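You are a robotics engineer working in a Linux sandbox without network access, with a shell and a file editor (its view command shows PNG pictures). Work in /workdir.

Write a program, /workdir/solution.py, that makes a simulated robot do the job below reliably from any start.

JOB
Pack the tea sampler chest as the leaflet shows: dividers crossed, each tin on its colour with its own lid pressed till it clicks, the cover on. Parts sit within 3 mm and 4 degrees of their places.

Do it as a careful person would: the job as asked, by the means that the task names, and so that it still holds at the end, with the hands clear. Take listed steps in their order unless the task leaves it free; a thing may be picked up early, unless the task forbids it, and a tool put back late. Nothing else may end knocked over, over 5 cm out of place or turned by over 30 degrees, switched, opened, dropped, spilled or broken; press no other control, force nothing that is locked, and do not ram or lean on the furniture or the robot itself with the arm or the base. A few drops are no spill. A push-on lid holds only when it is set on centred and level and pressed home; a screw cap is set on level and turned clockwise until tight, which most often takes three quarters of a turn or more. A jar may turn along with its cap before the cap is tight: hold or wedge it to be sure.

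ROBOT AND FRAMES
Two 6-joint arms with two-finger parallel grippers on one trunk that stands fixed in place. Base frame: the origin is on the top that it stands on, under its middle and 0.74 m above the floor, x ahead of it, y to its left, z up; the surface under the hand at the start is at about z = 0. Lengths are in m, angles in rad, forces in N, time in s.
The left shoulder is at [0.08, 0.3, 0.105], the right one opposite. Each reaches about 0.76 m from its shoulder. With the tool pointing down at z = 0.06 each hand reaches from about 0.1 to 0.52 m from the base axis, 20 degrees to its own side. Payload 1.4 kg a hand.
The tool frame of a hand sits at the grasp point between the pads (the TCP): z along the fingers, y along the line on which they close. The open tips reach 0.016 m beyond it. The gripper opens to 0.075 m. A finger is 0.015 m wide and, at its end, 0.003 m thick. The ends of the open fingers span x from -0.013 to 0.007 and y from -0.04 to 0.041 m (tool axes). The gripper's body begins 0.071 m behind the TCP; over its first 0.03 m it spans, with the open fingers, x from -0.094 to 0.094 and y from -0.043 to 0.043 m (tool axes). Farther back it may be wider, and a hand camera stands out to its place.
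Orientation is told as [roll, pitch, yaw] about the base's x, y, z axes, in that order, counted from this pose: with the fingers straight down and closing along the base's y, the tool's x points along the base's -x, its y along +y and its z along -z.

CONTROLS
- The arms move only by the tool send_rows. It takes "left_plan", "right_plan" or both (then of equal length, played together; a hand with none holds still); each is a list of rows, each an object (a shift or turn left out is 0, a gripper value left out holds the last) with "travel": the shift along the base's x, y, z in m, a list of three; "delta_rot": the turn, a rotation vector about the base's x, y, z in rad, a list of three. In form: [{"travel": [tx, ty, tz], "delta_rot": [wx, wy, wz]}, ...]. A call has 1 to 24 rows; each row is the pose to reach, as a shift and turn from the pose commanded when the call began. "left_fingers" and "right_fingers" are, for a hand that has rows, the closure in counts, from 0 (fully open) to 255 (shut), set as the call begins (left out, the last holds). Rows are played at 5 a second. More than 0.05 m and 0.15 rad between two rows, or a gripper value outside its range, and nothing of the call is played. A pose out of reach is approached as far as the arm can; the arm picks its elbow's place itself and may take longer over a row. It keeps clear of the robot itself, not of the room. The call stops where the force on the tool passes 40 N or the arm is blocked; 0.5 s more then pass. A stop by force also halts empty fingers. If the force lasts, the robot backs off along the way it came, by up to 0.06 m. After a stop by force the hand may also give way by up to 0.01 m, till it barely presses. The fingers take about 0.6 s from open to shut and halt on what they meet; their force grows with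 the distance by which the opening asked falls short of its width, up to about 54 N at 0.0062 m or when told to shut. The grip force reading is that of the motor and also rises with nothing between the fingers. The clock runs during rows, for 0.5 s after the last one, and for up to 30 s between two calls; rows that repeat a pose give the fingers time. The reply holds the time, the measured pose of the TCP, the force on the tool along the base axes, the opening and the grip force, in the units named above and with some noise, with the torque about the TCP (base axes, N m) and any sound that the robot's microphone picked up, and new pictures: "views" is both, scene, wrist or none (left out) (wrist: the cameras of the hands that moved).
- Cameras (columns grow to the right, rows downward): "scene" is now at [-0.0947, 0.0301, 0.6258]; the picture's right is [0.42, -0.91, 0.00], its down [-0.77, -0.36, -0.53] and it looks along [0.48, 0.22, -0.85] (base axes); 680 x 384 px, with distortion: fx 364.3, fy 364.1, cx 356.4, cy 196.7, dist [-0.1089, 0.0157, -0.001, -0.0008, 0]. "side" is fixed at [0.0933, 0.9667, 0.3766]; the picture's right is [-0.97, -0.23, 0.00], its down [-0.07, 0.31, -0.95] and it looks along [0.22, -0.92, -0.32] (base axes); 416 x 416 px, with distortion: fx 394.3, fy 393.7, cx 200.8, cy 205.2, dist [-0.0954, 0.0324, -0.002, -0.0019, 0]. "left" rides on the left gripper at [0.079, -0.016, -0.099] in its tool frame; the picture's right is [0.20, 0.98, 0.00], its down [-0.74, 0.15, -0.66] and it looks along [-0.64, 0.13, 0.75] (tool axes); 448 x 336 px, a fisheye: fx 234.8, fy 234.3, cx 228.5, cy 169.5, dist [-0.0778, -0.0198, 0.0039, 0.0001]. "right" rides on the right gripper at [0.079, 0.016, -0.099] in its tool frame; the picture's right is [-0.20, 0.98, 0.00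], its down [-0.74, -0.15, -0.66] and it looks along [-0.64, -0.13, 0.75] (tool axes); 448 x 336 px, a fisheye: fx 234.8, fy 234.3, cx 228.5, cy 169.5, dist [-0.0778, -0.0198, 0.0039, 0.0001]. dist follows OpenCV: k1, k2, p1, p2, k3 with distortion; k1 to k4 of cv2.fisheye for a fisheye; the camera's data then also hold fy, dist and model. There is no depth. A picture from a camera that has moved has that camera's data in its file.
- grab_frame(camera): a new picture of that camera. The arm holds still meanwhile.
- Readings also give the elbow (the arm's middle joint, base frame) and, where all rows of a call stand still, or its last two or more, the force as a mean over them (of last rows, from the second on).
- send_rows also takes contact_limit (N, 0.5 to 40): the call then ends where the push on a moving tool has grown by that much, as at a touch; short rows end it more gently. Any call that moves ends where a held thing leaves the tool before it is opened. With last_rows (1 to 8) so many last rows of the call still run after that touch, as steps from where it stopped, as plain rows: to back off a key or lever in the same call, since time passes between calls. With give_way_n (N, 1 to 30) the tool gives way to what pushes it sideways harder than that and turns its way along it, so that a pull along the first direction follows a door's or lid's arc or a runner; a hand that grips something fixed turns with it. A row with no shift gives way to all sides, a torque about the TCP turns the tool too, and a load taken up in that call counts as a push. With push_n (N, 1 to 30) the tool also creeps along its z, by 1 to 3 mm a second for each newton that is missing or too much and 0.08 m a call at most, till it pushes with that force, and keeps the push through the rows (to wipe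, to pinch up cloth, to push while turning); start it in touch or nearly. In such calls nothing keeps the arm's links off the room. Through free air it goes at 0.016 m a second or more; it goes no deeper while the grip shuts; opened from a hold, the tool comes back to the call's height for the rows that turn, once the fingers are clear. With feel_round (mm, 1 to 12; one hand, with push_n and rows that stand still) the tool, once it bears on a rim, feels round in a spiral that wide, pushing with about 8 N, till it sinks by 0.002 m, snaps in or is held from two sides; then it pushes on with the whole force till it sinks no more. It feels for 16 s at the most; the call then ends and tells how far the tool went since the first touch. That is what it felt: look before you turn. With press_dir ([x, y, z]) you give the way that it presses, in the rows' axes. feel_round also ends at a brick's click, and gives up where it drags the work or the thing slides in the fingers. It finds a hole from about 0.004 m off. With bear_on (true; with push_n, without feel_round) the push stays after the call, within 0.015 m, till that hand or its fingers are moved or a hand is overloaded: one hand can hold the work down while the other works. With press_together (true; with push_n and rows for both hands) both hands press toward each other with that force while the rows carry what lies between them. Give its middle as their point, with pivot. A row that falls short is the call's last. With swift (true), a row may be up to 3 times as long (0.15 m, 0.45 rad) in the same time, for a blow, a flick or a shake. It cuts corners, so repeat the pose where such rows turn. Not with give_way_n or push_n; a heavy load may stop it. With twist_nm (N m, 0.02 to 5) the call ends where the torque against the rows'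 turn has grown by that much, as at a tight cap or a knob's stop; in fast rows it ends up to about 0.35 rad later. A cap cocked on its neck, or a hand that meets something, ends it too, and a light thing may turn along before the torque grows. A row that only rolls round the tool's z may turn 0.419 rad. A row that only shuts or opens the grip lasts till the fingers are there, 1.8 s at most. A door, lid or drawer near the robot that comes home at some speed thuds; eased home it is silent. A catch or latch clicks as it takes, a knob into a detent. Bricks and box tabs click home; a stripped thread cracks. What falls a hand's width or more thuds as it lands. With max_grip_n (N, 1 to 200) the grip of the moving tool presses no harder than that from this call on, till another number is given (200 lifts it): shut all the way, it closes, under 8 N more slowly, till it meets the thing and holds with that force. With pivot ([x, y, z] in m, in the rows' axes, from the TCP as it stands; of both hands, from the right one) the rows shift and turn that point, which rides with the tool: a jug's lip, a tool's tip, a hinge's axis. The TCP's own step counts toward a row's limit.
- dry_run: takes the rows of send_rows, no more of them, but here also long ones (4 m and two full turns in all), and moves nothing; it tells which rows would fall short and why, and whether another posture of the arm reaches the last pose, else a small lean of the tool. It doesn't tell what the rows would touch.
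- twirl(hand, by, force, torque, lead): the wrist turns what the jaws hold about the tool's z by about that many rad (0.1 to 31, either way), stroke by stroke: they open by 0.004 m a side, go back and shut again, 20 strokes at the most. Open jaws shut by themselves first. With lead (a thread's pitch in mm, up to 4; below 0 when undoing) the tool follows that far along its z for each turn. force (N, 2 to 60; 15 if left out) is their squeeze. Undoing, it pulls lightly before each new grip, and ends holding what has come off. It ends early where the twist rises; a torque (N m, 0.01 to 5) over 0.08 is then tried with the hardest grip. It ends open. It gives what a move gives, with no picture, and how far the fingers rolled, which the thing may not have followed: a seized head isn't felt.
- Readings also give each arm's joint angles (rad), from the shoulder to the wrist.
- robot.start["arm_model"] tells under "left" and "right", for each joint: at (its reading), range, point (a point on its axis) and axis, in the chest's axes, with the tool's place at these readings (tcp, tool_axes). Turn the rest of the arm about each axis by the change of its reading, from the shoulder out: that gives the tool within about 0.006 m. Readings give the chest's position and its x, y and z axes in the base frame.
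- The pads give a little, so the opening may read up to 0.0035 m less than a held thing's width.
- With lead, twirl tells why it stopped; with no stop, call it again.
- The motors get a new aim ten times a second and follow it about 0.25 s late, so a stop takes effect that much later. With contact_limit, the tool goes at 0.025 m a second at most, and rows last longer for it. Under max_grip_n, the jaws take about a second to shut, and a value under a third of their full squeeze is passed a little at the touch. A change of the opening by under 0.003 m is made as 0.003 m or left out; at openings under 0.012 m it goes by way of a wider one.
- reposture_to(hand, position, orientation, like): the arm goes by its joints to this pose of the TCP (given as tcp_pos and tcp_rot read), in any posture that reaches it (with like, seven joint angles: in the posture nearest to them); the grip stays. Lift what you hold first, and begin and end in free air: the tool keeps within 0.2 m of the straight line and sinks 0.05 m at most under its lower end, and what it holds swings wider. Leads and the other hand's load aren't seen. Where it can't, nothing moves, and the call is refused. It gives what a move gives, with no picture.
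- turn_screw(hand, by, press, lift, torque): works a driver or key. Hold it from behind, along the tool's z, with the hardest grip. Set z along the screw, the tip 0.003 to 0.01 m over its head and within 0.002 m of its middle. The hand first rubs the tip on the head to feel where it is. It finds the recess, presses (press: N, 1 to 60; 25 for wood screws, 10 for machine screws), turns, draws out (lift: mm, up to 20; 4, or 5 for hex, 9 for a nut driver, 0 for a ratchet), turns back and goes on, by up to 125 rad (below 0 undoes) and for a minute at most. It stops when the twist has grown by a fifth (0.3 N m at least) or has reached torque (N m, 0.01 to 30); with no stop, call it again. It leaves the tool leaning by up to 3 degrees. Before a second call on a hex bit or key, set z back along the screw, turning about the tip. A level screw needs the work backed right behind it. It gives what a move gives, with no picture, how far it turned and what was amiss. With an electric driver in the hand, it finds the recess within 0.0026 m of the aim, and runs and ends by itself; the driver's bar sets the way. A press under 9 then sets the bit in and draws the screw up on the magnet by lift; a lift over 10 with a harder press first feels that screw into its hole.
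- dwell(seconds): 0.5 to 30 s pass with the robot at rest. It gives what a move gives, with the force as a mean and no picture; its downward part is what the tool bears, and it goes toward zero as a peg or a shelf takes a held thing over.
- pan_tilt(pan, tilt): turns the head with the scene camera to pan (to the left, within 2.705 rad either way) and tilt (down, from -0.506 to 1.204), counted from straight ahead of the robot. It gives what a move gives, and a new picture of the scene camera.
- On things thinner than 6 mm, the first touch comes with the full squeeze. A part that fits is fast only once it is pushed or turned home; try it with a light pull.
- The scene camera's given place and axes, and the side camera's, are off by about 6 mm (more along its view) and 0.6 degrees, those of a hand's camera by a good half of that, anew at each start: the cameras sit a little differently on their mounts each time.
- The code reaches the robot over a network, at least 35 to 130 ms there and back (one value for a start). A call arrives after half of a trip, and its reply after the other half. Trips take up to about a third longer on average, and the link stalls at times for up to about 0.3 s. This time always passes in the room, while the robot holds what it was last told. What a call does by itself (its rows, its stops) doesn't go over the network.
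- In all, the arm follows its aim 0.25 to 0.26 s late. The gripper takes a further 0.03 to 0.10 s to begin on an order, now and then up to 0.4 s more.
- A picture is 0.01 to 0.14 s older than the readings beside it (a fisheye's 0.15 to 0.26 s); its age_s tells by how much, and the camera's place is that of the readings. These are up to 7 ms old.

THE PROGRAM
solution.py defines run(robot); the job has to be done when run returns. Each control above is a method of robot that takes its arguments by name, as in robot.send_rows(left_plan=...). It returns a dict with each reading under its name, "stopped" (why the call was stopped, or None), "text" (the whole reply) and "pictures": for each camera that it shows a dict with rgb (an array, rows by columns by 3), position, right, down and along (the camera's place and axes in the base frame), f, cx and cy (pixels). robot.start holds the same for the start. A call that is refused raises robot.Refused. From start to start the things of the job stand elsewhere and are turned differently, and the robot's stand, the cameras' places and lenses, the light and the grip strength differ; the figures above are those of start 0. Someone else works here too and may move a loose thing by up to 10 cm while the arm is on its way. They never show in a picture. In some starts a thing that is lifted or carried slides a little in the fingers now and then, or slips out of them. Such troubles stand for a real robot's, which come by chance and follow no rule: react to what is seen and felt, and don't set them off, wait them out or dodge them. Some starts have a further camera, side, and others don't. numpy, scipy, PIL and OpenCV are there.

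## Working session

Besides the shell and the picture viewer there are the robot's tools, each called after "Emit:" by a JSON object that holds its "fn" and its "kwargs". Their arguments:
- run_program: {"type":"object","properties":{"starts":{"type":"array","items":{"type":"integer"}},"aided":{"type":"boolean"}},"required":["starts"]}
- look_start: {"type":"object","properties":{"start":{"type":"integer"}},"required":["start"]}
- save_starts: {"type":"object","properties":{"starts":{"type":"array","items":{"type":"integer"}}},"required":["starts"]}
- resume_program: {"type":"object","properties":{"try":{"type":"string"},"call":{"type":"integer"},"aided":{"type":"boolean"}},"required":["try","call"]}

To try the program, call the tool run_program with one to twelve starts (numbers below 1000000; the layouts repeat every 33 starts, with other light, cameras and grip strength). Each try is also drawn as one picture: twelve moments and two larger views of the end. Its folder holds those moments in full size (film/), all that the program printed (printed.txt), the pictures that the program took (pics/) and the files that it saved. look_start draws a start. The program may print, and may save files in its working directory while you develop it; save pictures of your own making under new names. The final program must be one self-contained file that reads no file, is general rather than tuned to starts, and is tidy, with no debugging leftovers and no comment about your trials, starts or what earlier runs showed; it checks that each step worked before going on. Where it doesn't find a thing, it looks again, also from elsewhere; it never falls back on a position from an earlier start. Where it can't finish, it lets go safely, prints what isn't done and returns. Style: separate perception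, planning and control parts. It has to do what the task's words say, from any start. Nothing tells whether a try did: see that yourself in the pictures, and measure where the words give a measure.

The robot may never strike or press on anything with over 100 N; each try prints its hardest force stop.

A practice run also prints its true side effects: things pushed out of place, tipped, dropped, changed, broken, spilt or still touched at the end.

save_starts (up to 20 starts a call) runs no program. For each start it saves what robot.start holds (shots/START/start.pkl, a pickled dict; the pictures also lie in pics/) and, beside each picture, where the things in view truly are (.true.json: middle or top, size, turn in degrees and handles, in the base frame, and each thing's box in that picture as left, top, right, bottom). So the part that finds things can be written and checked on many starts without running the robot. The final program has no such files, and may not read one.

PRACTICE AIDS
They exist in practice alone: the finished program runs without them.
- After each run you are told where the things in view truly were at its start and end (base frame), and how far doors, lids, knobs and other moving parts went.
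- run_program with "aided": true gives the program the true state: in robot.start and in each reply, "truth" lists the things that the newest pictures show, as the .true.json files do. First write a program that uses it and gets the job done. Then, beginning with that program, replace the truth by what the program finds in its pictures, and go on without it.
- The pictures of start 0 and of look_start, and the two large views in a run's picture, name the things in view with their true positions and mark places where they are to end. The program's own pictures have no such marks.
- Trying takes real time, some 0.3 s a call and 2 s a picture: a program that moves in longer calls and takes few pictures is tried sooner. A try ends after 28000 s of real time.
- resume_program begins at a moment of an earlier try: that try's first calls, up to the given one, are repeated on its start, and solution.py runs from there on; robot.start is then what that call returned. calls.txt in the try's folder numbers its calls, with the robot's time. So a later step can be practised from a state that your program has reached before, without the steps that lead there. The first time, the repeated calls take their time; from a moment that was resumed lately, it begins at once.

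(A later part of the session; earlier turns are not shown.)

```bash
cd /workdir; cat src/g_task.py
```

```text
# ======================================================================================
# Control: the job
# ======================================================================================

HEAD_AT_WORK = (0.1, 0.98)
# Places to look from: an arm, its angles, and the head's pan and tilt.
LOOKOUTS = [("right", REST["right"], HEAD_AT_WORK),
            ("right", (0.6, -0.3, 0.25, -0.45, 0, 0), (-0.45, 1.1)),
            ("left", (-0.3, -0.5, 0.5, -0.3, 0, 1.7), (0.6, 1.1)),
            ("right", (0.0, -0.5, 0.5, -0.3, 0, -1.7), (-0.8, 1.1)),
            ("right", (0.8, -0.4, 0.4, -0.3, 0, 1.3), (0.0, 1.2)),
            ("left", (-0.8, -0.4, 0.4, -0.3, 0, -1.3), (0.3, 0.8))]
NUDGES = np.array([(0, 0), (0, 0), (1, 0), (-1, 0), (0, 1), (0, -1)]) * MM
FINE, FAIR, TRIES = 2.0 * MM, 2.6 * MM, 8


class Packer:
    """Does the leaflet's steps one by one, and checks each of them in the pictures."""

    def __init__(self, robot):
        self.robot, self.world = robot, World(robot.start)
        self.planner = Planner(self.world)
        self.arms = {side: Arm(robot, self.world, side) for side in SIDES}
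        self.steps = packing_order(self.world.things)
        self.slots = {thing: Body("slot", (), thing.pose, thing.parent) for thing, _ in self.steps if thing.kind is DIVIDER}
        self.tolerance = {thing: FINE if thing.kind is TIN else FAIR for thing, _ in self.steps}
        self.head = None

    # ---- Looking ----

    def see(self, reply, cameras):
        """Takes in a reply's pictures; returns the view of the last one."""
        for camera in cameras:
            view = self.world.observe(camera, reply["pictures"][camera])
            self.world.search(view, self.world.missing())
        return view

    def look(self, arm, scene=False):
        return self.see(arm.wait(views="both" if scene else "wrist"), ["scene"] * scene + [arm.side])

    def aim_head(self, direction):
        reply = self.robot.pan_tilt(pan=direction[0], tilt=direction[1])
        self.head = direction
        self.world.follow(reply)
        self.see(reply, ["scene"])

    def survey(self, wanted):
        """Looks from one place after another until the wanted things are found."""
        for side, angles, direction in LOOKOUTS:
            arm = self.arms[side]
            with contextlib.suppress(Setback):
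                self.travel(self.use(side), arm.kinematics.forward(angles), None if self.world.held(side) else OPEN_WIDTH)
            self.aim_head(direction)
            if self.world.misses(wanted) and angles[5]:
                self.look(arm)
            say('  survey', [thing.name for thing in self.world.missing()])  # DEV
            if not self.world.misses(wanted):
                break
        if self.head != HEAD_AT_WORK:
            self.aim_head(HEAD_AT_WORK)

    # ---- Moving ----

    def travel(self, arm, goal, width=None):
        route = self.planner.route(arm.side, goal, max(arm.limb.width, width or 0))
        if route is None or not arm.reaches(route):
            self.planner.avoid(arm.side, goal)
            raise Setback(f"the {arm.side} arm has no free way")
        arm.follow(route, **({} if width is None else arm.fingers(width)))

    def rest(self, arm):
        if not arm.limb.rests():
            self.travel(arm, arm.kinematics.forward(REST[arm.side]))

    def use(self, side):
        """The arm on one side, once the other one is out of its way."""
        for other in SIDES.keys() - {side}:
            self.rest(self.arms[other])
        return self.arms[side]

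    def rise(self, arm):
        """Lifts the hand straight up, clear of the things."""
        load = self.world.held(arm.side)
        lowest = carry(arm.pose(), PAD[:3, 3])[2] if load is None else load.world()[2, 3]
        for height in np.arange(TRAVEL_HEIGHT - lowest, 0.005, -0.015):
            if self.planner.room(arm.side, raised(arm.pose(), height)) > 0.02:
                return arm.line(raised(arm.pose(), height), 0.012, free=False)

    # ---- Taking and putting ----

    def take(self, arm, thing, plan):
        """Picks a thing up; returns False if it is no longer where the plan expected it."""
        goal = thing.world() @ plan.hold
        self.travel(arm, raised(goal, plan.rise), open_width(thing))
        for scene, height, step in ((True, thing.kind.grip_depth + 0.012, 0.02), (False, MM, 0.008)):
            self.look(arm, scene)
            before, goal = goal, thing.world() @ plan.hold
            if (thing.lost or norm(difference(goal, before)[:3]) > 0.015 or self.planner.room(arm.side, goal) < 0.02
                    or self.planner.gaps(arm.side, goal, arm.limb.width, thing).min() < -MM):
                self.rise(arm)
                return False
            descent = straight(arm.pose(), raised(goal, height), step)
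            if scene and not arm.reaches(descent + [goal]):
                self.planner.avoid(arm.side, goal)
                raise Setback(f"the {arm.side} arm cannot get down to it")
            arm.follow(descent, free=scene)
        if self.look(arm).refutes(thing) or norm(difference(thing.world() @ plan.hold, arm.pose())[:3]) > 8 * MM:
            raise Setback("the fingers did not get round it")
        arm.home(thing.world() @ plan.hold, PAD[:3, 3], 1.4 * MM)
        say('  grip miss', difference(thing.world() @ plan.hold, arm.pose()) / [MM, MM, MM, DEG, DEG, DEG])  # DEV
        arm.wait(4, **arm.fingers(0))
        if not arm.grips(thing):
            arm.wait(3, **arm.fingers(open_width(thing)))
            self.planner.avoid(arm.side, goal)
            raise Setback("the fingers did not close on it")
        self.world.grasp(thing, arm.side, plan.hold)
        arm.line(raised(arm.pose(), plan.rise), 0.012, free=False)
        self.check_load(arm, thing)
        return True

    def check_load(self, arm, thing, scene=False):
        """Sees how the thing lies in the fingers."""
        view = self.look(arm, scene or thing.kind is COVER)
        if view.doubts(thing):
            self.world.refit(view, thing, loose(6, 6, 6, 4, 8, 4))
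        if arm.limb.width < 0.3 * thing.kind.grip_width:
            raise Setback("it is not in the hand")

    def put(self, arm, thing, seat):
        """Brings the held thing to a seat and lets it go there."""
        target, arm.heard = self.bring(arm, thing, seat), ""
        if seat.parent is not None and not any(self.insert(arm, thing, target, nudge) for nudge in NUDGES):
            self.planner.avoid(arm.side, carrying(thing, target, 0))
            raise Setback("it does not go in")
        if seat.parent is None or thing.kind is TIN:
            self.set_down(arm, thing, target, 0.7 * MM if seat.parent else 4 * MM)
        say('  down', offset(thing, target) / [MM, MM, MM, DEG, DEG, DEG])  # DEV
        arm.wait()
        self.world.release(thing, target)
        if thing.kind is LID and thing.parent is not None and "snap" in arm.heard:
            self.world.click(thing)
        arm.wait(3, **arm.fingers(release_width(thing)))
        arm.line(raised(arm.pose(), thing.kind.grip_depth + 0.025), 0.01, free=False)
        self.look(arm, scene=thing.kind is COVER)
        say('  left', offset(thing, target) / [MM, MM, MM, DEG, DEG, DEG], thing.lost)  # DEV

    def bring(self, arm, thing, seat):
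        """Carries the held thing over a seat, and follows the seat if that has been moved."""
        base = [other for other in self.world.things.values() if other.parent is None and seat.rides_on(other)]
        for _ in range(4):
            if self.world.misses(base):
                self.survey(base)
            station = self.planner.station(arm.side, thing, seat.world(), inverse(thing.pose), release_width(thing))
            if np.isinf(station.cost) or self.world.misses(base):
                break
            target = Body("target", (), turn(2, station.turn), seat)
            self.travel(self.use(arm.side), carrying(thing, target, station.rise))
            self.check_load(arm, thing, scene=True)
            if norm(offset(thing, target)[:2]) < 0.025 and not self.world.misses(base):
                return target
        raise Setback("it cannot be brought to its seat")

    def insert(self, arm, thing, target, nudge):
        """Aims the held thing just over its seat and lowers it; returns False if it snags."""
        kind, aim = thing.kind, Body("aim", (), shift(*nudge), target)
        arm.line(carrying(thing, aim, kind.entry + 9 * MM))
        self.check_load(arm, thing)
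        for attempt in range(4):
            arm.home(carrying(thing, aim, kind.entry + 3 * MM), thing.pose[:3, 3], kind.play)
            before = offset(thing, aim)
            self.check_load(arm, thing)
            say('  aim', before[:3] / MM, offset(thing, aim) / [MM, MM, MM, DEG, DEG, DEG])  # DEV
            if norm(offset(thing, aim)[:2]) < kind.play * (1.4 + 0.3 * attempt):
                break
        for height in (kind.entry - 8 * MM, 4 * MM if kind is TIN else -3 * MM):
            arm.line(raised(arm.pose(), height - offset(thing, aim)[2]), 4 * MM, free=False)
            say('  lower', round(height / MM), offset(thing, aim) / [MM, MM, MM, DEG, DEG, DEG])  # DEV
            if offset(thing, aim)[2] > max(height, -MM) + 4 * MM:
                arm.line(raised(arm.pose(), kind.entry + 9 * MM - offset(thing, aim)[2]), 8 * MM, free=False)
                return False
        return True

    def set_down(self, arm, thing, target, tolerance):
        """Lowers the held thing on to a flat seat, anew until a picture shows it on the spot."""
        if offset(thing, target)[2] > 0.01:
            arm.line(carrying(thing, target, 8 * MM))
            self.check_load(arm, thing)
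        for attempt in range(4):
            arm.home(carrying(thing, target, 0), thing.pose[:3, 3], tolerance, free=False)
            before = offset(thing, target)
            self.check_load(arm, thing)
            say('  set', before[:3] / MM, offset(thing, target) / [MM, MM, MM, DEG, DEG, DEG])  # DEV
            if norm(offset(thing, target)[:2]) < tolerance * (1.3 + 0.2 * attempt):
                break

    def press(self, lid):
        """Presses a lid that lies on its tin, harder and harder, until it clicks."""
        plan, tips = self.planner.pressing(lid), np.array([1.5, 0, 15.5]) * MM
        if plan.side is None:
            raise Setback(f"no arm can press the {lid.name}")
        arm = self.use(plan.side)
        self.travel(arm, raised(lid.world() @ plan.hold, plan.rise), 0.0)
        if self.look(arm).refutes(lid):
            raise Setback(f"the {lid.name} is not to be seen on its tin")
        arm.home(raised(lid.world() @ plan.hold, 4 * MM), tips, 1.0 * MM)
        arm.line(raised(lid.world() @ plan.hold, -2 * MM), 2.1 * MM, free=False)
        arm.heard, asked, felt = "", 4.0, 0.0
        while "snap" not in arm.heard and felt < 33 and asked < 55:
            asked += 4
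            felt = arm.push(tips, asked)
            say('  push', asked, LOG['calls'][-1][2][arm.side + '_ft_force'], carry(inverse(lid.world()) @ arm.pose(), tips) / MM)  # DEV
        if "snap" in arm.heard:
            self.world.click(lid)
        arm.push(tips, 0.0)
        arm.line(raised(arm.pose(), plan.rise), 0.01, free=False)
        self.world.unsettle(lid, loose(1, 1))
        self.look(arm)
        say('  pressed', lid.clicked, offset(lid.parent, dict(self.steps)[lid.parent])[:3] / MM, lid.pose[:3, 3] / MM)  # DEV

    # ---- The job ----

    def seated(self, thing, seat):
        return thing.parent is seat.parent and not thing.lost and norm(offset(thing, seat)[:3]) < self.tolerance[thing]

    def undone(self):
        """The steps that are left; a lid that lies on its tin is pressed before all else."""
        steps = [(thing, seat) for thing, seat in self.steps
                 if not self.seated(thing, seat) or (thing.kind is LID and not thing.clicked)]
        return sorted(steps, key=lambda step: not self.seated(*step))

    def do_step(self, thing, seat):
        needed = [other for other in self.world.things.values() if thing.rides_on(other) or seat.rides_on(other)]
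        if self.world.misses(needed):
            self.survey(needed)
            if thing.lost and thing.parent is not None:
                self.world.lose(thing)
            if self.world.misses(needed):
                raise Setback("it is not to be found")
        elif self.seated(thing, seat):
            self.press(thing)
        else:
            plan, target = self.planner.transfer(thing, seat)
            if plan.side is None:
                raise Setback("no arm can move it")
            say(thing.name, plan.side, round(180 - lean_of(plan.hold) / DEG), round(plan.cost, 1), target.name)  # DEV
            arm = self.use(plan.side)
            if self.take(arm, thing, plan):
                self.put(arm, thing, target)

    def free_hand(self, arm):
        """Lifts a hand clear and sets what it holds aside."""
        thing = self.world.held(arm.side)
        if thing is not None and arm.limb.width < 0.3 * thing.kind.grip_width:
            self.world.lose(thing)
        self.rise(arm)
        thing = self.world.held(arm.side)
        if thing is not None:
            spots = [self.slots[thing]] if thing in self.slots else self.planner.free_spots(thing)
            self.put(arm, thing, self.planner.reachable(arm.side, thing, spots))

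    def recover(self):
        for arm in self.arms.values():
            for _ in range(3):
                try:
                    self.free_hand(arm)
                    break
                except Setback as setback:
                    print(f"Freeing the {arm.side} hand: {setback}.")

    def run(self):
        self.see(self.robot.start, ["scene"])
        self.survey(self.world.things.values())
        tries = dict.fromkeys(self.world.things.values(), 0)
        while self.undone():
            thing, seat = self.undone()[0]
            tries[thing] += 1
            if tries[thing] > TRIES:
                break
            try:
                self.do_step(thing, seat)
            except Setback as setback:
                print(f"The {thing.name}: {setback}.")
                say('SETBACK', thing.name, setback)  # DEV
                self.recover()
            if self.seated(thing, seat) or tries[thing] > 3:
                self.tolerance[thing] = FAIR
        for arm in self.arms.values():
            with contextlib.suppress(Setback):
                self.rest(arm)
        for thing, _ in self.undone():
            print(f"Not done: the {thing.name}.")


def run(robot):
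    Packer(robot).run()
```

```bash
cd /workdir; cat src/a_geometry.py src/b_models.py
```

```text
"""Packs the tea sampler chest: dividers, tins, lids and cover, in the leaflet's order.

The file has five parts: geometry, the models of the robot and the things, perception,
planning and control.  Lengths are in metres, angles in radians, poses are 4 x 4 matrices.
"""
import contextlib
import itertools
from dataclasses import dataclass, field

import cv2
import numpy as np
from scipy.linalg import block_diag
from scipy.ndimage import gaussian_filter1d, maximum_filter1d, uniform_filter1d
from scipy.spatial import ConvexHull
from scipy.spatial.transform import Rotation

# ======================================================================================
# Geometry
# ======================================================================================

MM = 1e-3
DEG = np.pi / 180


def rigid(rotation=None, position=(0, 0, 0)):
    pose = np.eye(4)
    if rotation is not None:
        pose[:3, :3] = rotation
    pose[:3, 3] = position
    return pose


def shift(x=0.0, y=0.0, z=0.0):
    return rigid(None, (x, y, z))


def turn(axis, angle):
    """A pure turn about the x (0), y (1) or z (2) axis."""
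    pose = np.eye(4)
    i, j = (axis + 1) % 3, (axis + 2) % 3
    pose[i, i] = pose[j, j] = np.cos(angle)
    pose[j, i] = np.sin(angle)
    pose[i, j] = -pose[j, i]
    return pose


def upright(x, y, z=0.0, yaw=0.0):
    return shift(x, y, z) @ turn(2, yaw)


def raised(pose, height):
    return shift(z=height) @ pose


def inverse(pose):
    return rigid(pose[:3, :3].T, -pose[:3, :3].T @ pose[:3, 3])


def carry(pose, points):
    return np.asarray(points) @ pose[:3, :3].T + pose[:3, 3]


def rotvec(rotation):
    return Rotation.from_matrix(rotation[:3, :3]).as_rotvec()


def from_twist(twist):
    return rigid(Rotation.from_rotvec(twist[3:]).as_matrix(), twist[:3])


def to_twist(pose):
    return np.r_[pose[:3, 3], rotvec(pose)]


def difference(goal, pose):
    """Shift and turn, along the parent's axes, that bring pose to goal."""
    return np.r_[goal[:3, 3] - pose[:3, 3], rotvec(goal[:3, :3] @ pose[:3, :3].T)]


def displaced(pose, step):
    """The pose after a shift and a turn along the parent's axes."""
    return rigid(Rotation.from_rotvec(step[3:]).as_matrix() @ pose[:3, :3], pose[:3, 3] + step[:3])


def yaw_of(pose):
    return np.arctan2(pose[1, 0], pose[0, 0])


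def lean_of(pose):
    return np.arccos(np.clip(pose[2, 2], -1, 1))


def wrap(angle, period=2 * np.pi):
    return (angle + period / 2) % period - period / 2


def norm(vectors):
    return np.linalg.norm(vectors, axis=-1)


def unit(vectors):
    return vectors / (norm(vectors)[..., None] + 1e-12)


class Hull:
    """A convex solid, given by its corners."""

    def __init__(self, corners, material, edged=True):
        self.corners = np.array(corners, float)
        self.material, self.top, self.edged = material, material, edged
        self.planes = np.unique(ConvexHull(self.corners).equations.round(7), axis=0)
        self.samples = self._edge_samples()
        self.wire = self.samples[:, :3]

    def _edge_samples(self):
        on_face = np.abs(self.corners @ self.planes[:, :3].T + self.planes[:, 3]) < 1e-6
        rows = []
        for i, j in itertools.combinations(range(len(self.corners)), 2):
            faces = np.flatnonzero(on_face[i] & on_face[j])
            if len(faces) >= 2:
                a, b = self.corners[i], self.corners[j]
                count = max(2, int(norm(b - a) / (2.5 * MM)))
                rows += [np.r_[a + (b - a) * (k + 0.5) / count, unit(b - a), faces[:2]]
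                         for k in range(count)]
        return np.array(rows)

    def edges(self, eye):
        """Points and tangents on the edges that face the eye."""
        if not self.edged:
            return np.zeros((0, 3)), np.zeros((0, 3))
        facing = self.planes[:, :3] @ eye + self.planes[:, 3] > 0
        front = facing[self.samples[:, 6:].astype(int)].any(1)
        return self.samples[front, :3], self.samples[front, 3:6]

    def hit(self, eye, rays):
        """Distance along each ray (inf for a miss) and the surface normal there."""
        rate = rays @ self.planes[:, :3].T
        rate[np.abs(rate) < 1e-9] = 1e-9
        reach = -(self.planes[:, :3] @ eye + self.planes[:, 3]) / rate
        entering = np.where(rate < 0, reach, -np.inf)
        face = entering.argmax(1)
        near = entering[np.arange(len(rays)), face]
        far = np.where(rate > 0, reach, np.inf).min(1)
        return np.where((near < far) & (near > 0), near, np.inf), self.planes[face, :3]

    def gap(self, points):
        """Signed distance of points from the solid (a lower bound near corners)."""
        return (points @ self.planes[:, :3].T + self.planes[:, 3]).max(1)


def box(x, y, z, material, edged=True):
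    """A box from three (low, high) spans in millimetres."""
    return Hull(np.array(list(itertools.product(x, y, z))) * MM, material, edged)


class Drum:
    """An upright cylinder; the sizes are given in millimetres."""

    def __init__(self, radius, z, material, top=None, at=(0, 0), edged=True):
        self.radius, self.low, self.high = radius * MM, z[0] * MM, z[1] * MM
        self.centre = np.array(at) * MM
        self.material, self.top, self.edged = material, top or material, edged
        angles = np.linspace(0, 2 * np.pi, max(24, int(self.radius * 2800)), endpoint=False)
        self.radial = np.c_[np.cos(angles), np.sin(angles), 0 * angles]
        self.wire = np.vstack([self.radial * self.radius + [*self.centre, height] for height in (self.low, self.high)])

    def edges(self, eye):
        if not self.edged:
            return np.zeros((0, 3)), np.zeros((0, 3))
        ring = self.radial * self.radius + [*self.centre, 0]
        tangents = np.cross([0, 0, 1], self.radial)
        points, directions = [ring + [0, 0, self.high]], [tangents]
        towards = eye[:2] - self.centre
        if self.high - self.low > MM and norm(towards) > self.radius:
            front = self.radial[:, :2] @ towards > self.radius
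            points.append(ring[front] + [0, 0, self.low])
            directions.append(tangents[front])
            heights = np.arange(self.low + 1.5 * MM, self.high - MM, 2.5 * MM)
            for side in (-1, 1):
                angle = np.arctan2(towards[1], towards[0]) + side * np.arccos(self.radius / norm(towards))
                foot = self.centre + self.radius * np.array([np.cos(angle), np.sin(angle)])
                points.append(np.c_[np.tile(foot, (len(heights), 1)), heights])
                directions.append(np.tile([0.0, 0.0, 1.0], (len(heights), 1)))
        return np.vstack(points), np.vstack(directions)

    def hit(self, eye, rays):
        offset = eye[:2] - self.centre
        a = (rays[:, :2] ** 2).sum(1) + 1e-12
        b = rays[:, :2] @ offset
        disc = b * b - a * (offset @ offset - self.radius ** 2)
        root = np.sqrt(np.maximum(disc, 0))
        rise = np.where(np.abs(rays[:, 2]) < 1e-9, 1e-9, rays[:, 2])
        caps = np.sort(np.c_[(self.low - eye[2]) / rise, (self.high - eye[2]) / rise], 1)
        wall = (-b - root) / a
        near, far = np.maximum(wall, caps[:, 0]), np.minimum((-b + root) / a, caps[:, 1])
        radial = np.c_[(offset + rays[:, :2] * wall[:, None]) / self.radius, 0 * a]
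        normals = np.where((wall > caps[:, 0])[:, None], radial, np.c_[0 * a, 0 * a, -np.sign(rise)])
        return np.where((disc > 0) & (near < far) & (near > 0), near, np.inf), normals

    def gap(self, points):
        side = norm(points[:, :2] - self.centre) - self.radius
        cap = np.maximum(self.low - points[:, 2], points[:, 2] - self.high)
        return np.where((side > 0) & (cap > 0), np.hypot(side, cap), np.maximum(side, cap))


class Body:
    """Solids that move together; its pose is counted from its parent, or from the base."""

    def __init__(self, name, solids=(), pose=None, parent=None):
        self.name, self.solids, self.parent = name, list(solids), parent
        self.pose = np.eye(4) if pose is None else pose
        wire = np.vstack([solid.wire for solid in solids]) if solids else np.zeros((1, 3))
        self.middle = (wire.min(0) + wire.max(0)) / 2
        self.size = norm(wire - self.middle).max() + MM
        self.points = wire[::1 + int(self.size / 0.04)]

    def world(self):
        return self.pose if self.parent is None else self.parent.world() @ self.pose

    def rides_on(self, other):
        return self is other or (self.parent is not None and self.parent.rides_on(other))

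    def attach(self, parent):
        """Changes the parent and keeps the place."""
        world = self.world()
        self.parent = parent
        self.pose = world if parent is None else inverse(parent.world()) @ world

    def gap(self, points, pose=None):
        """Signed distance of points from the body, where it stands or at another pose."""
        local = carry(inverse(self.world() if pose is None else pose), points)
        gaps = norm(local - self.middle) - self.size
        near = gaps < 0.04
        if near.any():
            gaps[near] = np.min([solid.gap(local[near]) for solid in self.solids], axis=0)
        return gaps


# ======================================================================================
# Models: the arms, the hands and the things
# ======================================================================================

SIDES = {"left": 1, "right": -1}
TOOL_DOWN = rigid(np.diag([-1.0, 1.0, -1.0]))
OPEN_WIDTH = 0.075
REST = {"left": (1.3, -0.15, 0.1, -0.45, 0, 0), "right": (0, -0.75, 0.55, -0.35, 0, 0)}


class Kinematics:
    """One arm. Its angles are: swing, shoulder, elbow, wrist pitch, wrist roll, tool turn;
    all are zero with the upper arm upright, the forearm ahead and the tool down."""

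    UPPER, FORE, DROP = 0.264, np.array([0.245, 0.0, 0.06]), 0.074
    SHOULDER, TOOL = np.array([0.02, 0.0, 0.105]), np.array([0.044, 0.0, 0.1663])
    AXES = (2, 1, 1, 1, 0, 2)
    LOW = np.array([-2.5, -1.536, -1.1, -3.107, -1.536, -2.059])
    HIGH = np.array([2.5, 2.059, 1.483, -0.035, 1.536, 2.059])

    def __init__(self, side):
        self.base = np.array([0.06, 0.3 * SIDES[side], 0.0])
        self.links = [rigid(None, step) for step in (
            self.base, self.SHOULDER, (0, 0, self.UPPER), self.FORE, (0, 0, -self.DROP), (0, 0, 0))]
        self.flange = TOOL_DOWN @ rigid(None, self.TOOL)

    def frames(self, angles):
        """The frames after each joint, then the tool's."""
        frames, pose = [], np.eye(4)
        for link, axis, angle in zip(self.links, self.AXES, angles):
            pose = pose @ link @ turn(axis, angle)
            frames.append(pose)
        return frames + [pose @ self.flange]

    def forward(self, angles):
        return self.frames(angles)[-1]

    def jacobian(self, angles):
        """Shift and turn of the tool, along the base's axes, for each joint."""
        frames = self.frames(angles)
        axes = np.array([frame[:3, axis] for frame, axis in zip(frames, self.AXES)])
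        levers = frames[-1][:3, 3] - np.array([frame[:3, 3] for frame in frames[:-1]])
        return np.c_[np.cross(axes, levers), axes].T

    def solve(self, pose):
        """The angles for a tool pose, or None where the arm is too short."""
        wrist = pose[:3, 3] - pose[:3, :3] @ self.TOOL - self.base
        swing = np.arctan2(wrist[1], wrist[0])
        back = turn(2, -swing)[:3, :3]
        hand = back @ pose[:3, :3] @ TOOL_DOWN[:3, :3]
        pitch = np.arctan2(hand[0, 2], hand[2, 2])
        roll = -np.arcsin(np.clip(hand[1, 2], -1, 1))
        spin = np.arctan2(hand[1, 0], hand[1, 1])
        x, _, z = back @ wrist + self.DROP * np.array([np.sin(pitch), 0, np.cos(pitch)]) - self.SHOULDER
        span, fore = np.hypot(x, z), norm(self.FORE)
        if not 0.05 < span < self.UPPER + fore - 0.002:
            return None
        shoulder = np.arctan2(x, z) - np.arccos((span ** 2 + self.UPPER ** 2 - fore ** 2) / (2 * span * self.UPPER))
        forearm = np.arctan2(self.FORE[2], self.FORE[0]) - np.arctan2(
            z - self.UPPER * np.cos(shoulder), x - self.UPPER * np.sin(shoulder))
        return np.array([swing, shoulder, forearm - shoulder, pitch - forearm, roll, spin])

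    def room(self, angles):
        """How far the tightest joint is from its end."""
        if angles is None:
            return -1.0
        return min((angles - self.LOW).min(), (self.HIGH - angles).min())


# A finger in the tool's frame, in millimetres: z, back x, front x, inner y, outer y.
FINGER = np.array([[15.5, -4.0, 7.0, 0.07, 3.5],
                   [-0.4, -18.0, 5.4, 0.13, 5.2],
                   [-48.6, -64.0, 6.9, 3.7, 23.1],
                   [-71.0, -70.0, 6.9, 3.7, 23.2]])


def finger_solids(sign):
    def corners(row):
        z, back, front, inner, outer = row
        return [(x, sign * y, z) for x in (back, front) for y in (inner, outer)]
    return [Hull(np.array(corners(a) + corners(b)) * MM, "finger") for a, b in zip(FINGER, FINGER[1:])]


def palm_solids(mount):
    """The gripper's rail, its motor, and the camera on its stalk."""
    def block(x, y, z):
        return np.array(list(itertools.product(x, y, z))) * MM
    camera = carry(mount, block((-14, 14), (-14, 14), (-28, -1)))
    stalk = np.vstack([block((-10,), (-10, 10), (-135, -112)), carry(mount, block((-9, 9), (-9, 9), (-22, -6)))])
    return [box((-80, 12), (-62, 62), (-105, -66), "hidden", edged=False),
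            box((-80, -5), (-35, 35), (-185, -105), "hidden", edged=False),
            Hull(camera, "hidden", edged=False), Hull(stalk, "hidden", edged=False)]


def link_solids():
    """Rough boxes round the links that follow each joint."""
    spans = [[((-38, 52), (-40, 40), (0, 135))],
             [((-30, 30), (-34, 34), (-20, 220)), ((-36, 36), (-44, 44), (220, 300))],
             [((-30, 70), (-42, 42), (-5, 90)), ((70, 275), (-32, 32), (30, 90))],
             [((-35, 75), (-35, 35), (-105, 30))], [], []]
    return [[box(*span, "hidden", edged=False) for span in link] for link in spans]


def camera_mount(side):
    right, along = np.array([0.2035 * SIDES[side], 0.9791, 0]), np.array([-0.643, 0.1336 * SIDES[side], 0.7541])
    axes = Rotation.from_matrix(np.array([right, np.cross(along, right), along]).T).as_matrix()
    return rigid(axes, (0.0793, -0.016 * SIDES[side], -0.0993))


def mast_solids():
    """The foot of the head's pole, and the pole, which leans back."""
    pole = [(x + back, y, z) for x in (-22, 22) for y in (-22, 22) for back, z in ((0, 150), (-50, 420))]
    return [Drum(46, (0, 65), "hidden", edged=False), Drum(32, (65, 150), "hidden", edged=False),
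            Hull(np.array(pole) * MM, "hidden", edged=False)]


COLOURS = ("red", "yellow", "green", "blue")
FLOOR, LEDGE, RIM = 8 * MM, 29.5 * MM, 42 * MM
SPOTS = {"red": (-32.75, 30.75), "yellow": (32.75, 30.75), "green": (-32.75, -30.75), "blue": (32.75, -30.75)}
DIVIDER_LENGTH = {"dark": 134 * MM, "pale": 126 * MM}
DIVIDER_HEIGHT = 33 * MM
TIN_HEIGHT, LID_HEIGHT, LID_SEAT = 58 * MM, 15 * MM, 48 * MM


def frame_solids(inner, outer, z, material):
    """Four walls round a rectangle, from its inner and outer half sizes."""
    (a, b), (c, d) = inner, outer
    return [box((-c, c), (b, d), z, material), box((-c, c), (-d, -b), z, material),
            box((a, c), (-b, b), z, material), box((-c, -a), (-b, b), z, material)]


def chest_solids():
    return (frame_solids((64.1, 60.1), (72, 68), (8, 41.5), "wood")
            + frame_solids((72, 68), (78, 74), (0.8, 29), "wood")
            + [box((-72, 72), (-68, 68), (0.8, 8), "floor", edged=False)]
            + [Drum(21, (8, 8.3), colour, at=SPOTS[colour]) for colour in COLOURS])


def cover_solids():
    return (frame_solids((73.2, 69.2), (77.7, 73.7), (0.3, 45.9), "wood")
            + [box((-73.2, 73.2), (-69.2, 69.2), (44, 45.8), "glass", edged=False),
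               box((-77, 77), (-9, 9), (45.8, 48.7), "wood"), box((-9, 9), (-73, 73), (45.8, 48.7), "wood"),
               Drum(5, (48.7, 56), "brass", edged=False), Drum(11.8, (56.2, 68.2), "brass")])


def tin_solids(colour):
    return [Drum(27.1, (0.6, 45.8), colour + " label", top="steel"), Drum(25.5, (45.8, 57.2), "steel", edged=False),
            Drum(23.25, (57.9, 58.0), "tea")]


def lid_solids(colour):
    return [Drum(27.5, (0.0, 12.0), colour), Drum(26.0, (12.0, 15.0), colour)]


def divider_solids(shade):
    half = DIVIDER_LENGTH[shade] / MM / 2 - 0.35
    return [box((-half, half), (-1.55, 1.55), (0.5, 32.6), shade)]


def block_solids():
    lugs = [box((x - 8, x + 8), (y + side * 2, y + side * 7), (8, 20), "block")
            for x in (-42, 42) for y in (-26, 26) for side in (-1, 1)]
    return [box((-54.4, 54.4), (-35.7, 35.7), (0.2, 8), "block")] + lugs


def leaflet_solids():
    """Eight pictures on a board that leans back on a stand; it faces its own -y."""
    def plate(x, up, thickness, material, edged):
        corners = np.array(list(itertools.product(x, thickness, up))) * MM
        return Hull(carry(shift(0, -0.095) @ turn(0, -28 * DEG), corners), material, edged)
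    panels = [plate((x - 36, x + 36), (up - 24, up + 24), (-0.5, 0), "print", False)
              for x in (-155, -52, 52, 155) for up in (60, 182)]
    stand = [(x, y, z) for x in (-195, 195) for y, z in ((-90, 0), (90, 0), (0, 170))]
    return panels + [plate((-210, 210), (0, 300), (0, 2), "paper", True),
                     Hull(np.array(stand) * MM, "hidden", edged=False)]


@dataclass(frozen=True)
class Kind:
    """What the things of one kind share."""
    period: float               # the turn after which they look the same; 0 if they are round
    height: float
    grip_depth: float = 0.0     # how far below the top the pads hold them
    grip_width: float = 0.0
    entry: float = 0.0          # how far above its seat a thing begins to need exact aim
    play: float = 0.0           # how exact that aim has to be
    plain: float = 0.58         # the share of its edges that a picture has to show


LEAFLET, CHEST, BLOCK = Kind(2 * np.pi, 0.265), Kind(2 * np.pi, RIM), Kind(2 * np.pi, 0.02)
DIVIDER = Kind(np.pi, DIVIDER_HEIGHT, 13 * MM, 3 * MM, RIM - FLOOR, 0.5 * MM, 0.48)
TIN = Kind(0.0, TIN_HEIGHT, 16 * MM, 54 * MM, RIM - FLOOR, 1.0 * MM)
LID = Kind(0.0, LID_HEIGHT, 8.5 * MM, 55 * MM, TIN_HEIGHT - LID_SEAT, 0.6 * MM)
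COVER = Kind(np.pi, 69 * MM, 9 * MM, 24 * MM, RIM - LEDGE, 0.6 * MM)


class Thing(Body):
    def __init__(self, name, kind, solids, pose=None, parent=None):
        super().__init__(name, solids, pose, parent)
        self.kind, self.known, self.lost, self.clicked = kind, False, False, False


def make_things():
    """All things by name, in the order in which they are looked for."""
    things = [Thing("chest", CHEST, chest_solids()), Thing("cover", COVER, cover_solids()),
              Thing("block", BLOCK, block_solids()), Thing("leaflet", LEAFLET, leaflet_solids())]
    things += [Thing(shade + " divider", DIVIDER, divider_solids(shade), shift(0, y, FLOOR), things[2])
               for shade, y in (("dark", -0.026), ("pale", 0.026))]
    things += [Thing(colour + " tin", TIN, tin_solids(colour)) for colour in COLOURS]
    things += [Thing(colour + " lid", LID, lid_solids(colour)) for colour in COLOURS]
    return {thing.name: thing for thing in things}
```

```bash
cd /workdir; cat src/c_vision.py
```

```text
# ======================================================================================
# Perception: pictures, colours and the fitting of models to edges
# ======================================================================================

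# Log colours against the table top: red over green, blue over green, brightness; then how
# widely the hue and the brightness stray.
MATERIALS = {
    "table": (0.0, 0.0, -0.1, 0.05, 0.35), "hidden": (0.0, 0.0, -1.0, 0.3, 1.0),
    "finger": (0.02, 0.02, -0.95, 0.06, 0.4), "paper": (0.04, -0.04, 0.25, 0.06, 0.3),
    "red": (0.95, -0.11, -0.7, 0.07, 0.4), "yellow": (0.26, -1.18, -0.4, 0.07, 0.4),
    "green": (-0.52, -0.46, -0.7, 0.08, 0.4), "blue": (-0.44, 0.47, -0.6, 0.08, 0.4),
    "red label": (0.7, -0.09, -0.68, 0.08, 0.55), "yellow label": (0.24, -0.92, -0.55, 0.08, 0.55),
    "green label": (-0.38, -0.34, -0.75, 0.09, 0.55), "blue label": (-0.3, 0.37, -0.65, 0.09, 0.55),
    "wood": (0.41, -0.31, -0.85, 0.06, 0.5), "floor": (0.43, -0.36, -0.85, 0.06, 0.45),
    "block": (0.28, -0.36, -0.6, 0.06, 0.4), "pale": (0.2, -0.37, -0.3, 0.06, 0.4),
    "dark": (0.23, -0.16, -1.1, 0.1, 0.55), "brass": (0.29, -1.05, -0.8, 0.1, 0.6),
    "glass": (0.0, 0.01, -0.4, 0.08, 0.35), "steel": (0.03, -0.04, -0.2, 0.1, 0.5),
    "tea": (0.12, -0.04, -0.98, 0.07, 0.35), "print": (0.26, -0.23, -0.65, 0.07, 0.6),
}
MATERIAL_INDEX = {name: index for index, name in enumerate(MATERIALS)}
MATERIAL_TABLE = np.array(list(MATERIALS.values()), np.float32)
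TABLE, HIDDEN = MATERIAL_INDEX["table"], MATERIAL_INDEX["hidden"]


def likeness(tones, material):
    """How well log colours suit a material (an index, or one per colour), from 0 to 1."""
    u, v, light, hue_spread, light_spread = np.moveaxis(MATERIAL_TABLE[material], -1, 0)
    strength = np.hypot(u, v)
    cos, sin = np.cos(np.arctan2(v, u)), np.sin(np.arctan2(v, u))
    along = np.arcsinh((tones[..., 0] * cos + tones[..., 1] * sin) / 0.12) - np.arcsinh(strength / 0.12)
    along = along * np.hypot(0.12, strength) / (hue_spread + 0.27 * strength)
    across = (tones[..., 1] * cos - tones[..., 0] * sin) / (hue_spread + 0.04 * strength)
    misfit = along ** 2 + across ** 2 + ((tones[..., 2] - light) / light_spread) ** 2
    return (1 + misfit / 8) ** -4


class Picture:
    """One camera picture with its lens, its stated pose and its white balance."""

    def __init__(self, shot):
        self.rgb = np.asarray(shot["rgb"], np.float32)
        self.focal = np.array([shot["f"], shot.get("fy", shot["f"])])
        self.centre = np.array([shot["cx"], shot["cy"]])
        self.dist = np.r_[shot.get("dist", []), np.zeros(5)][:5]
        self.fisheye = shot.get("model") == "fisheye"
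        axes = np.array([shot["right"], shot["down"], shot["along"]], float).T
        self.pose = rigid(Rotation.from_matrix(axes).as_matrix(), shot["position"])
        logs = np.log(self.rgb[::3, ::3].reshape(-1, 3) + 6)
        logs = logs[logs.mean(1) > np.percentile(logs.mean(1), 35)]
        casts = logs - logs.mean(1, keepdims=True)
        cast = np.zeros(3)
        for width in (0.15, 0.08, 0.05):
            grey = np.abs(casts - cast).max(1) < width
            cast = np.median(casts[grey], 0) if grey.any() else cast
        self.white = (cast + np.percentile(logs[grey].mean(1) if grey.any() else logs, 35)).astype(np.float32)

    def tones(self, rgb):
        logs = np.log(np.maximum(rgb, 0) + 6) - self.white
        return np.stack([logs[..., 0] - logs[..., 1], logs[..., 2] - logs[..., 1], logs.mean(-1)], -1)

    def project(self, points):
        """Pixels of points that are given in the camera's frame."""
        k = self.dist
        if self.fisheye:
            radius = norm(points[..., :2]) + 1e-12
            angle = np.minimum(np.arctan2(radius, points[..., 2]), 1.6)
            square = angle ** 2
            scale = angle * (1 + square * (k[0] + square * (k[1] + square * (k[2] + square * k[3])))) / radius
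            return points[..., :2] * scale[..., None] * self.focal + self.centre
        flat = points[..., :2] / np.maximum(points[..., 2:], 1e-3)
        x, y, square = flat[..., 0], flat[..., 1], np.minimum((flat ** 2).sum(-1), 2.5)
        skew = np.stack([2 * k[2] * x * y + k[3] * (square + 2 * x * x),
                         2 * k[3] * x * y + k[2] * (square + 2 * y * y)], -1) * (square < 2.5)[..., None]
        scale = 1 + square * (k[0] + square * (k[1] + square * k[4]))
        return (flat * scale[..., None] + skew) * self.focal + self.centre

    def shows(self, pixels, border=3):
        height, width = self.rgb.shape[:2]
        inside = ((pixels > border) & (pixels < [width - 1 - border, height - 1 - border])).all(-1)
        if self.fisheye:
            inside &= norm(pixels - self.centre) < 0.95 * self.focal[0] - border
        return inside

    def sample(self, pixels, image=None):
        pixels = pixels.astype(np.float32)
        return cv2.remap(self.rgb if image is None else image, pixels[..., 0], pixels[..., 1],
                         cv2.INTER_LINEAR, borderMode=cv2.BORDER_REPLICATE)


def cast_rays(bodies, camera, rays):
    """For rays in the camera's frame: the distance, material, body, solid and upward part of
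    the normal of the first thing that each meets."""
    count = len(rays)
    depth, material = np.full(count, np.inf), np.full(count, TABLE)
    owner, part, facing_up = np.full(count, -1), np.full(count, -1), np.ones(count)
    for index, body in enumerate(bodies):
        world = body.world()
        view = inverse(world) @ camera
        eye, local = view[:3, 3], rays @ view[:3, :3].T
        offset = body.middle - eye
        near = np.flatnonzero(offset @ offset - np.maximum(local @ offset, 0) ** 2 < body.size ** 2)
        for number, solid in enumerate(body.solids if len(near) else ()):
            reach, normals = solid.hit(eye, local[near])
            first = reach < depth[near]
            chosen, normals = near[first], normals[first]
            depth[chosen], owner[chosen], part[chosen] = reach[first], index, number
            material[chosen] = np.where(normals[:, 2] > 0.9, MATERIAL_INDEX[solid.top], MATERIAL_INDEX[solid.material])
            facing_up[chosen] = normals @ world[2, :3]
    return depth, material, owner, part, facing_up


class Outline:
    """The edges of some bodies that a camera should see, with the materials on both their sides."""

    SIDE_STEP = 1.6

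    def __init__(self, picture, camera, bodies, wanted):
        self.picture, self.camera, self.bodies = picture, camera, bodies
        rows = []
        for body in wanted:
            view = inverse(camera.world()) @ body.world()
            for number, solid in enumerate(body.solids):
                points, tangents = solid.edges(inverse(view)[:3, 3])
                rows.append(np.c_[carry(view, points), tangents @ view[:3, :3].T,
                                  np.tile([bodies.index(body), number], (len(points), 1))])
        rows = np.vstack(rows)
        across = np.cross(unit(rows[:, :3]), rows[:, 3:6])
        keep = picture.shows(picture.project(rows[:, :3]), 4) & (rows[:, 2] > 0.01) & (norm(across) > 0.25)
        points, across, owner, part = rows[keep, :3], unit(across[keep]), *rows[keep, 6:].T.astype(int)
        rays, distance = unit(points), norm(points)
        step = across * self.SIDE_STEP / picture.focal[0]
        cast = cast_rays(bodies, camera.world(), unit(np.vstack([rays - step, rays + step, rays])))
        depth, material, met, met_part, facing_up = (np.reshape(values, (3, -1)) for values in cast)
        own = (met[:2] == owner) & (met_part[:2] == part)
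        covered = (depth[:2] < distance - 4 * MM) & (met[:2] != owner)
        contrast = norm((MATERIAL_TABLE[material[0], :3] - MATERIAL_TABLE[material[1], :3]) * [1, 1, 0.5])
        brighter = np.where(contrast < 0.15, np.round(facing_up[1] - facing_up[0]), 0)
        crease = (brighter != 0) & own.all(0) & (material[0] == MATERIAL_INDEX["wood"])
        keep = ((depth[2] > distance - 1.2 * MM) & own.any(0) & ~covered.any(0)
                & (material[:2] != HIDDEN).all(0) & ((contrast >= 0.15) | crease))
        self.points, self.owner = points[keep], owner[keep]
        self.material, self.brighter, self.behind = material[:2, keep], brighter[keep], (met[:2] != owner)[:, keep]
        self.plainness = np.clip(contrast[keep] / 0.55, 0.5, 1) ** 2
        self.pixels = picture.project(self.points)
        slopes = np.stack([picture.project(self.points + 1e-5 * axis) - self.pixels for axis in np.eye(3)], -1) / 1e-5
        along = unit(np.einsum("nij,nj->ni", slopes, np.cross(across[keep], rays[keep])))
        self.normals = np.c_[along[:, 1], -along[:, 0]]
        self.normals *= np.sign(np.einsum("ni,nij,nj->n", self.normals, slopes, across[keep]))[:, None]
        self.pull = np.einsum("ni,nij->nj", self.normals, slopes)

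    def jacobian(self, coordinates):
        """How many pixels each edge point moves along its normal for each (node, axis)."""
        twists, eye = {}, inverse(self.camera.world())
        for node in {node for node, _ in coordinates}:
            moves = np.array([body.rides_on(node) for body in self.bodies])[self.owner] * 1.0 - self.camera.rides_on(node)
            twists[node] = np.zeros((len(self.points), 6))
            if moves.any():
                frame = eye @ node.world()
                lever = np.cross(self.points - frame[:3, 3], self.pull)
                twists[node] = moves[:, None] * np.c_[self.pull @ frame[:3, :3], lever @ frame[:3, :3]]
        return np.stack([twists[node][:, axis] for node, axis in coordinates], 1)

    def search(self, reach):
        """Offsets along the normals, and how much each looks like the expected edge."""
        offsets = np.arange(-reach - 3, reach + 3.01, 0.5)
        line = self.pixels[:, None] + self.normals[:, None] * offsets[:, None]
        along = np.c_[-self.normals[:, 1], self.normals[:, 0]][:, None]
        profile = np.mean([self.picture.sample(line + k * along) for k in (-1, 0, 1)], axis=0)
        slope = norm(gaussian_filter1d(profile, 1.2, axis=1, order=1))
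        smooth = self.picture.tones(uniform_filter1d(profile, 3, axis=1))
        sides = smooth[:, 2:-10], smooth[:, 10:-2]
        own = [likeness(sides[k], self.material[k][:, None]) for k in (0, 1)]
        swapped = [likeness(sides[k], self.material[1 - k][:, None]) for k in (0, 1)]
        for k in (0, 1):
            unlike = 0.3 * (1 - swapped[k] / (own[1 - k] + 1e-6))
            own[k] = np.where(self.behind[k][:, None], np.maximum(own[k], unlike), own[k])
        fit = np.sqrt(own[0] * own[1])
        told = own[0] * own[1] / (own[0] * own[1] + own[0] * swapped[1] + swapped[0] * own[1] + 1e-9)
        shading = np.clip((sides[1][..., 2] - sides[0][..., 2]) * self.brighter[:, None] / 0.3, 0, 1)
        change = norm(sides[1] - sides[0])
        match = np.sqrt(fit) * np.where(self.brighter[:, None] != 0, 0.7 * shading, np.clip(2.5 * told - 0.7, 0, 1))
        left, middle, right = slope[:, 5:-7], slope[:, 6:-6], slope[:, 7:-5]
        peak = (middle >= left) & (middle > right) & self.picture.shows(line[:, 6:-6])
        fine = 0.25 * (right - left) / np.maximum(2 * middle - left - right, 1e-6)
        score = peak * match * np.clip(change / 0.25, 0, 1) * middle / maximum_filter1d(middle, 7, axis=1).clip(1e-6)
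        return offsets[6:-6] + peak * fine, score


def loose(x=0.0, y=0.0, z=0.0, roll=0.0, pitch=0.0, yaw=0.0):
    """Standard deviations along a node's own axes, given in millimetres and degrees."""
    return np.r_[np.array([x, y, z]) * MM, np.array([roll, pitch, yaw]) * DEG]


class Belief:
    """One joint Gaussian over the errors of all poses that are not exactly known."""

    def __init__(self):
        self.coordinates = []
        self.covariance = np.zeros((0, 0))

    def reset(self, node, spread=np.zeros(6)):
        """Forgets what was known of the node's pose and gives it a new uncertainty."""
        keep = [index for index, (owner, _) in enumerate(self.coordinates) if owner is not node]
        axes = np.flatnonzero(spread)
        self.coordinates = [self.coordinates[index] for index in keep] + [(node, axis) for axis in axes]
        self.covariance = block_diag(self.covariance[np.ix_(keep, keep)], np.diag(spread[axes] ** 2))

    def blur(self, node, spread):
        growth = [spread[axis] ** 2 * (owner is node) for owner, axis in self.coordinates]
        self.covariance = self.covariance + np.diag(growth)

    def poses(self):
        return {node: node.pose for node, _ in self.coordinates}

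    def move(self, origins, errors):
        twists = {node: np.zeros(6) for node in origins}
        for (node, axis), error in zip(self.coordinates, errors):
            twists[node][axis] = error
        for node, twist in twists.items():
            node.pose = origins[node] @ from_twist(twist)


@dataclass
class Fit:
    """How many edge points of a body were expected in a picture, and how many were found;
    faint edges count for less."""
    expected: float = 0.0
    found: float = 0.0
    accepted: bool = False

    @property
    def share(self):
        return self.found / max(self.expected, 1)


def best_guess(slopes, score):
    """A coarse search, over the likely errors, for the best match of all edge points."""
    generator = np.random.default_rng(0)
    chosen = generator.permutation(len(score))[:350]
    axes = np.linalg.svd(slopes[chosen], full_matrices=False)[2][:6]
    slopes, score = slopes[chosen] @ axes.T, score[chosen]
    size, middle = len(axes), score.shape[1] // 2
    mean, spread = np.zeros(size), 1.3 * np.eye(size)
    for blur in (7, 5, 4, 3, 2.5, 2):
        soft = gaussian_filter1d(maximum_filter1d(score, 3, axis=1), blur, axis=1, mode="constant") * blur
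        soft = np.pad(np.minimum(soft, 1.2), ((0, 0), (1, 1)))
        steps = mean + generator.standard_normal((700, size)) @ spread.T
        steps[0], steps[1] = 0, mean
        index = np.clip(np.rint(2 * steps @ slopes.T).astype(int) + middle + 1, 0, soft.shape[1] - 1)
        merit = soft[np.arange(len(soft)), index].mean(1) - 0.004 * (steps ** 2).sum(1)
        elite = steps[np.argsort(-merit)[:40]]
        mean = elite[:15].mean(0)
        spread = np.linalg.cholesky(np.atleast_2d(np.cov(elite.T)) + 1e-5 * np.eye(size))
    return mean @ axes


def fit_edges(picture, camera, bodies, wanted, belief, least_share=0.6):
    """Corrects the belief so that the edges of the wanted bodies lie on the picture's; if too
    few of them are found there, everything stays as it was."""
    origins, root = belief.poses(), np.linalg.cholesky(belief.covariance)
    state, fit = np.zeros(len(root)), Fit()
    for stage in range(3):
        outline = Outline(picture, camera, bodies, wanted)
        count = len(outline.points)
        if count < 20:
            belief.move(origins, 0 * state)
            return Fit()
        slopes = outline.jacobian(belief.coordinates) @ root
        reach = (int(np.clip(3.5 * norm(slopes).mean() + 2, 4, 30)), 4, 3)[stage]
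        offsets, score = outline.search(reach)
        step = best_guess(slopes, score) if reach > 4 else 0 * state
        rows = np.arange(count)
        for width in (2.5, 2.0, 1.5, 1.2, 1.0) if stage < 2 else (1.5, 1.0, 0.8, 0.7, 0.7):
            misses = offsets - (slopes @ step)[:, None]
            merit = score / (1 + (misses / width) ** 2) ** 2
            best = merit.argmax(1)
            weight, miss = merit[rows, best] * min(1.5, 200 / count), misses[rows, best]
            information = slopes.T @ (slopes * weight[:, None]) + np.eye(len(state))
            step = step + np.linalg.solve(information, slopes.T @ (weight * miss) - state - step)
        state = state + step
        belief.move(origins, root @ state)
    matched = (score[rows, best] > 0.15) & (np.abs(miss) < 1.0)
    fit.expected, fit.found = outline.plainness.sum(), outline.plainness[matched].sum()
    fit.accepted = fit.share >= least_share and norm(state) < 6
    fit.debug, fit.strain = (outline, matched, miss, weight), norm(state)  # DEV
    if fit.accepted:
        belief.covariance = root @ np.linalg.solve(information, root.T)
    else:
        belief.move(origins, 0 * state)
    return fit


class TableMap:
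    """A picture laid flat on the table top, in which things are sought by their colours."""

    CELL, CORNER, SHAPE = 3 * MM, np.array([-0.15, -0.81]), (480, 540)

    def __init__(self, picture, camera):
        self.camera = camera.world()
        self.rays = self._rays(np.indices(self.SHAPE).transpose(1, 2, 0))
        pixels = picture.project(self.rays)
        self.seen = picture.shows(pixels) & (self.rays[..., 2] > 0.1)
        self.tones = picture.tones(picture.sample(pixels))
        self.layers = {}

    def _rays(self, cells):
        spots = cells * self.CELL + self.CORNER
        return unit(carry(inverse(self.camera), np.concatenate([spots, 0 * spots[..., :1]], -1)))

    def _layer(self, material, width=1):
        if (material, width) not in self.layers:
            layer = (likeness(self.tones, material) * self.seen).astype(np.float32)
            self.layers[material, width] = cv2.blur(layer, (width, width))
        return self.layers[material, width]

    def _seeds(self, thing, known, count):
        """Cells where much of the thing's main colour lies that no known body accounts for."""
        evidence = self._layer(MATERIAL_INDEX[thing.solids[0].material])
        cells = evidence > 0.2
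        cells[cells] = cast_rays(known, self.camera, self.rays[cells])[2] < 0
        width = int(1.2 * thing.size / self.CELL)
        evidence = cv2.blur(evidence * cells, (width, width))
        seeds = []
        while len(seeds) < count and evidence.max() > 0.012:
            seeds.append(np.array(np.unravel_index(evidence.argmax(), self.SHAPE)))
            cv2.circle(evidence, seeds[-1][::-1].tolist(), int(0.9 * width), 0, -1)
        return seeds

    def _match(self, thing, parts, seed):
        """The score and pose of the best match of the thing's colours near a seed."""
        generator = np.random.default_rng(0)
        stride = max(1, int(thing.size / 16 / self.CELL))
        eye, shrink = self.camera[:3, 3], 1 - thing.middle[2] / self.camera[2, 3]
        centre = eye[:2] + (seed * self.CELL + self.CORNER - eye[:2]) * shrink
        half = int((thing.size + norm(centre - eye[:2]) / eye[2] * thing.middle[2]) / shrink / self.CELL / stride) + 2
        cells = seed + (np.indices((2 * half + 1,) * 2).reshape(2, -1).T - half) * stride
        rays, slides = self._rays(cells), (np.indices((25, 25)).reshape(2, -1).T - 12) * stride
        best = 0.0, None
        for yaw in np.arange(0, thing.kind.period + 1e-3, 10 * DEG):
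            thing.pose = upright(*centre, 0, yaw)
            depth, material = cast_rays(parts, self.camera, rays)[:2]
            shown = (material != TABLE) & (material != HIDDEN)
            if shown.sum() <= 4 * (material == HIDDEN).sum():
                continue
            near = cv2.dilate(shown.reshape(2 * half + 1, -1).astype(np.uint8), np.ones((5, 5), np.uint8)).ravel() > 0
            gain = np.where(shown, eye[2] / -(rays @ self.camera[2, :3] * depth), 1 / shrink)
            score, total = 0, 0
            for index in np.unique(material[shown]):
                unlike = near & (likeness(MATERIAL_TABLE[:, :3], index) < 0.3)[material]
                weight = (material == index).sum() ** 0.4
                total += weight
                for sign, mask in ((1, material == index), (-1, unlike)):
                    chosen = generator.permutation(np.flatnonzero(mask))[:70]
                    if len(chosen):
                        spots = (cells[chosen] + slides[:, None] * gain[chosen, None]).astype(np.float32)
                        values = cv2.remap(self._layer(index, stride), spots[..., 1], spots[..., 0], cv2.INTER_NEAREST)
                        score = score + sign * weight * values.mean(1)
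            if score.max() / total > best[0]:
                best = score.max() / total, upright(*(centre + slides[score.argmax()] * self.CELL), 0, yaw)
        return best

    def candidates(self, thing, parts, known):
        """Likely poses of a thing, with the parts that ride on it, the best first."""
        pose = thing.pose
        matches = [self._match(thing, parts, seed) for seed in self._seeds(thing, known, 3 if thing.kind.period else 6)]
        thing.pose = pose
        return sorted((match for match in matches if match[0] > 0.1), key=lambda match: -match[0])
```

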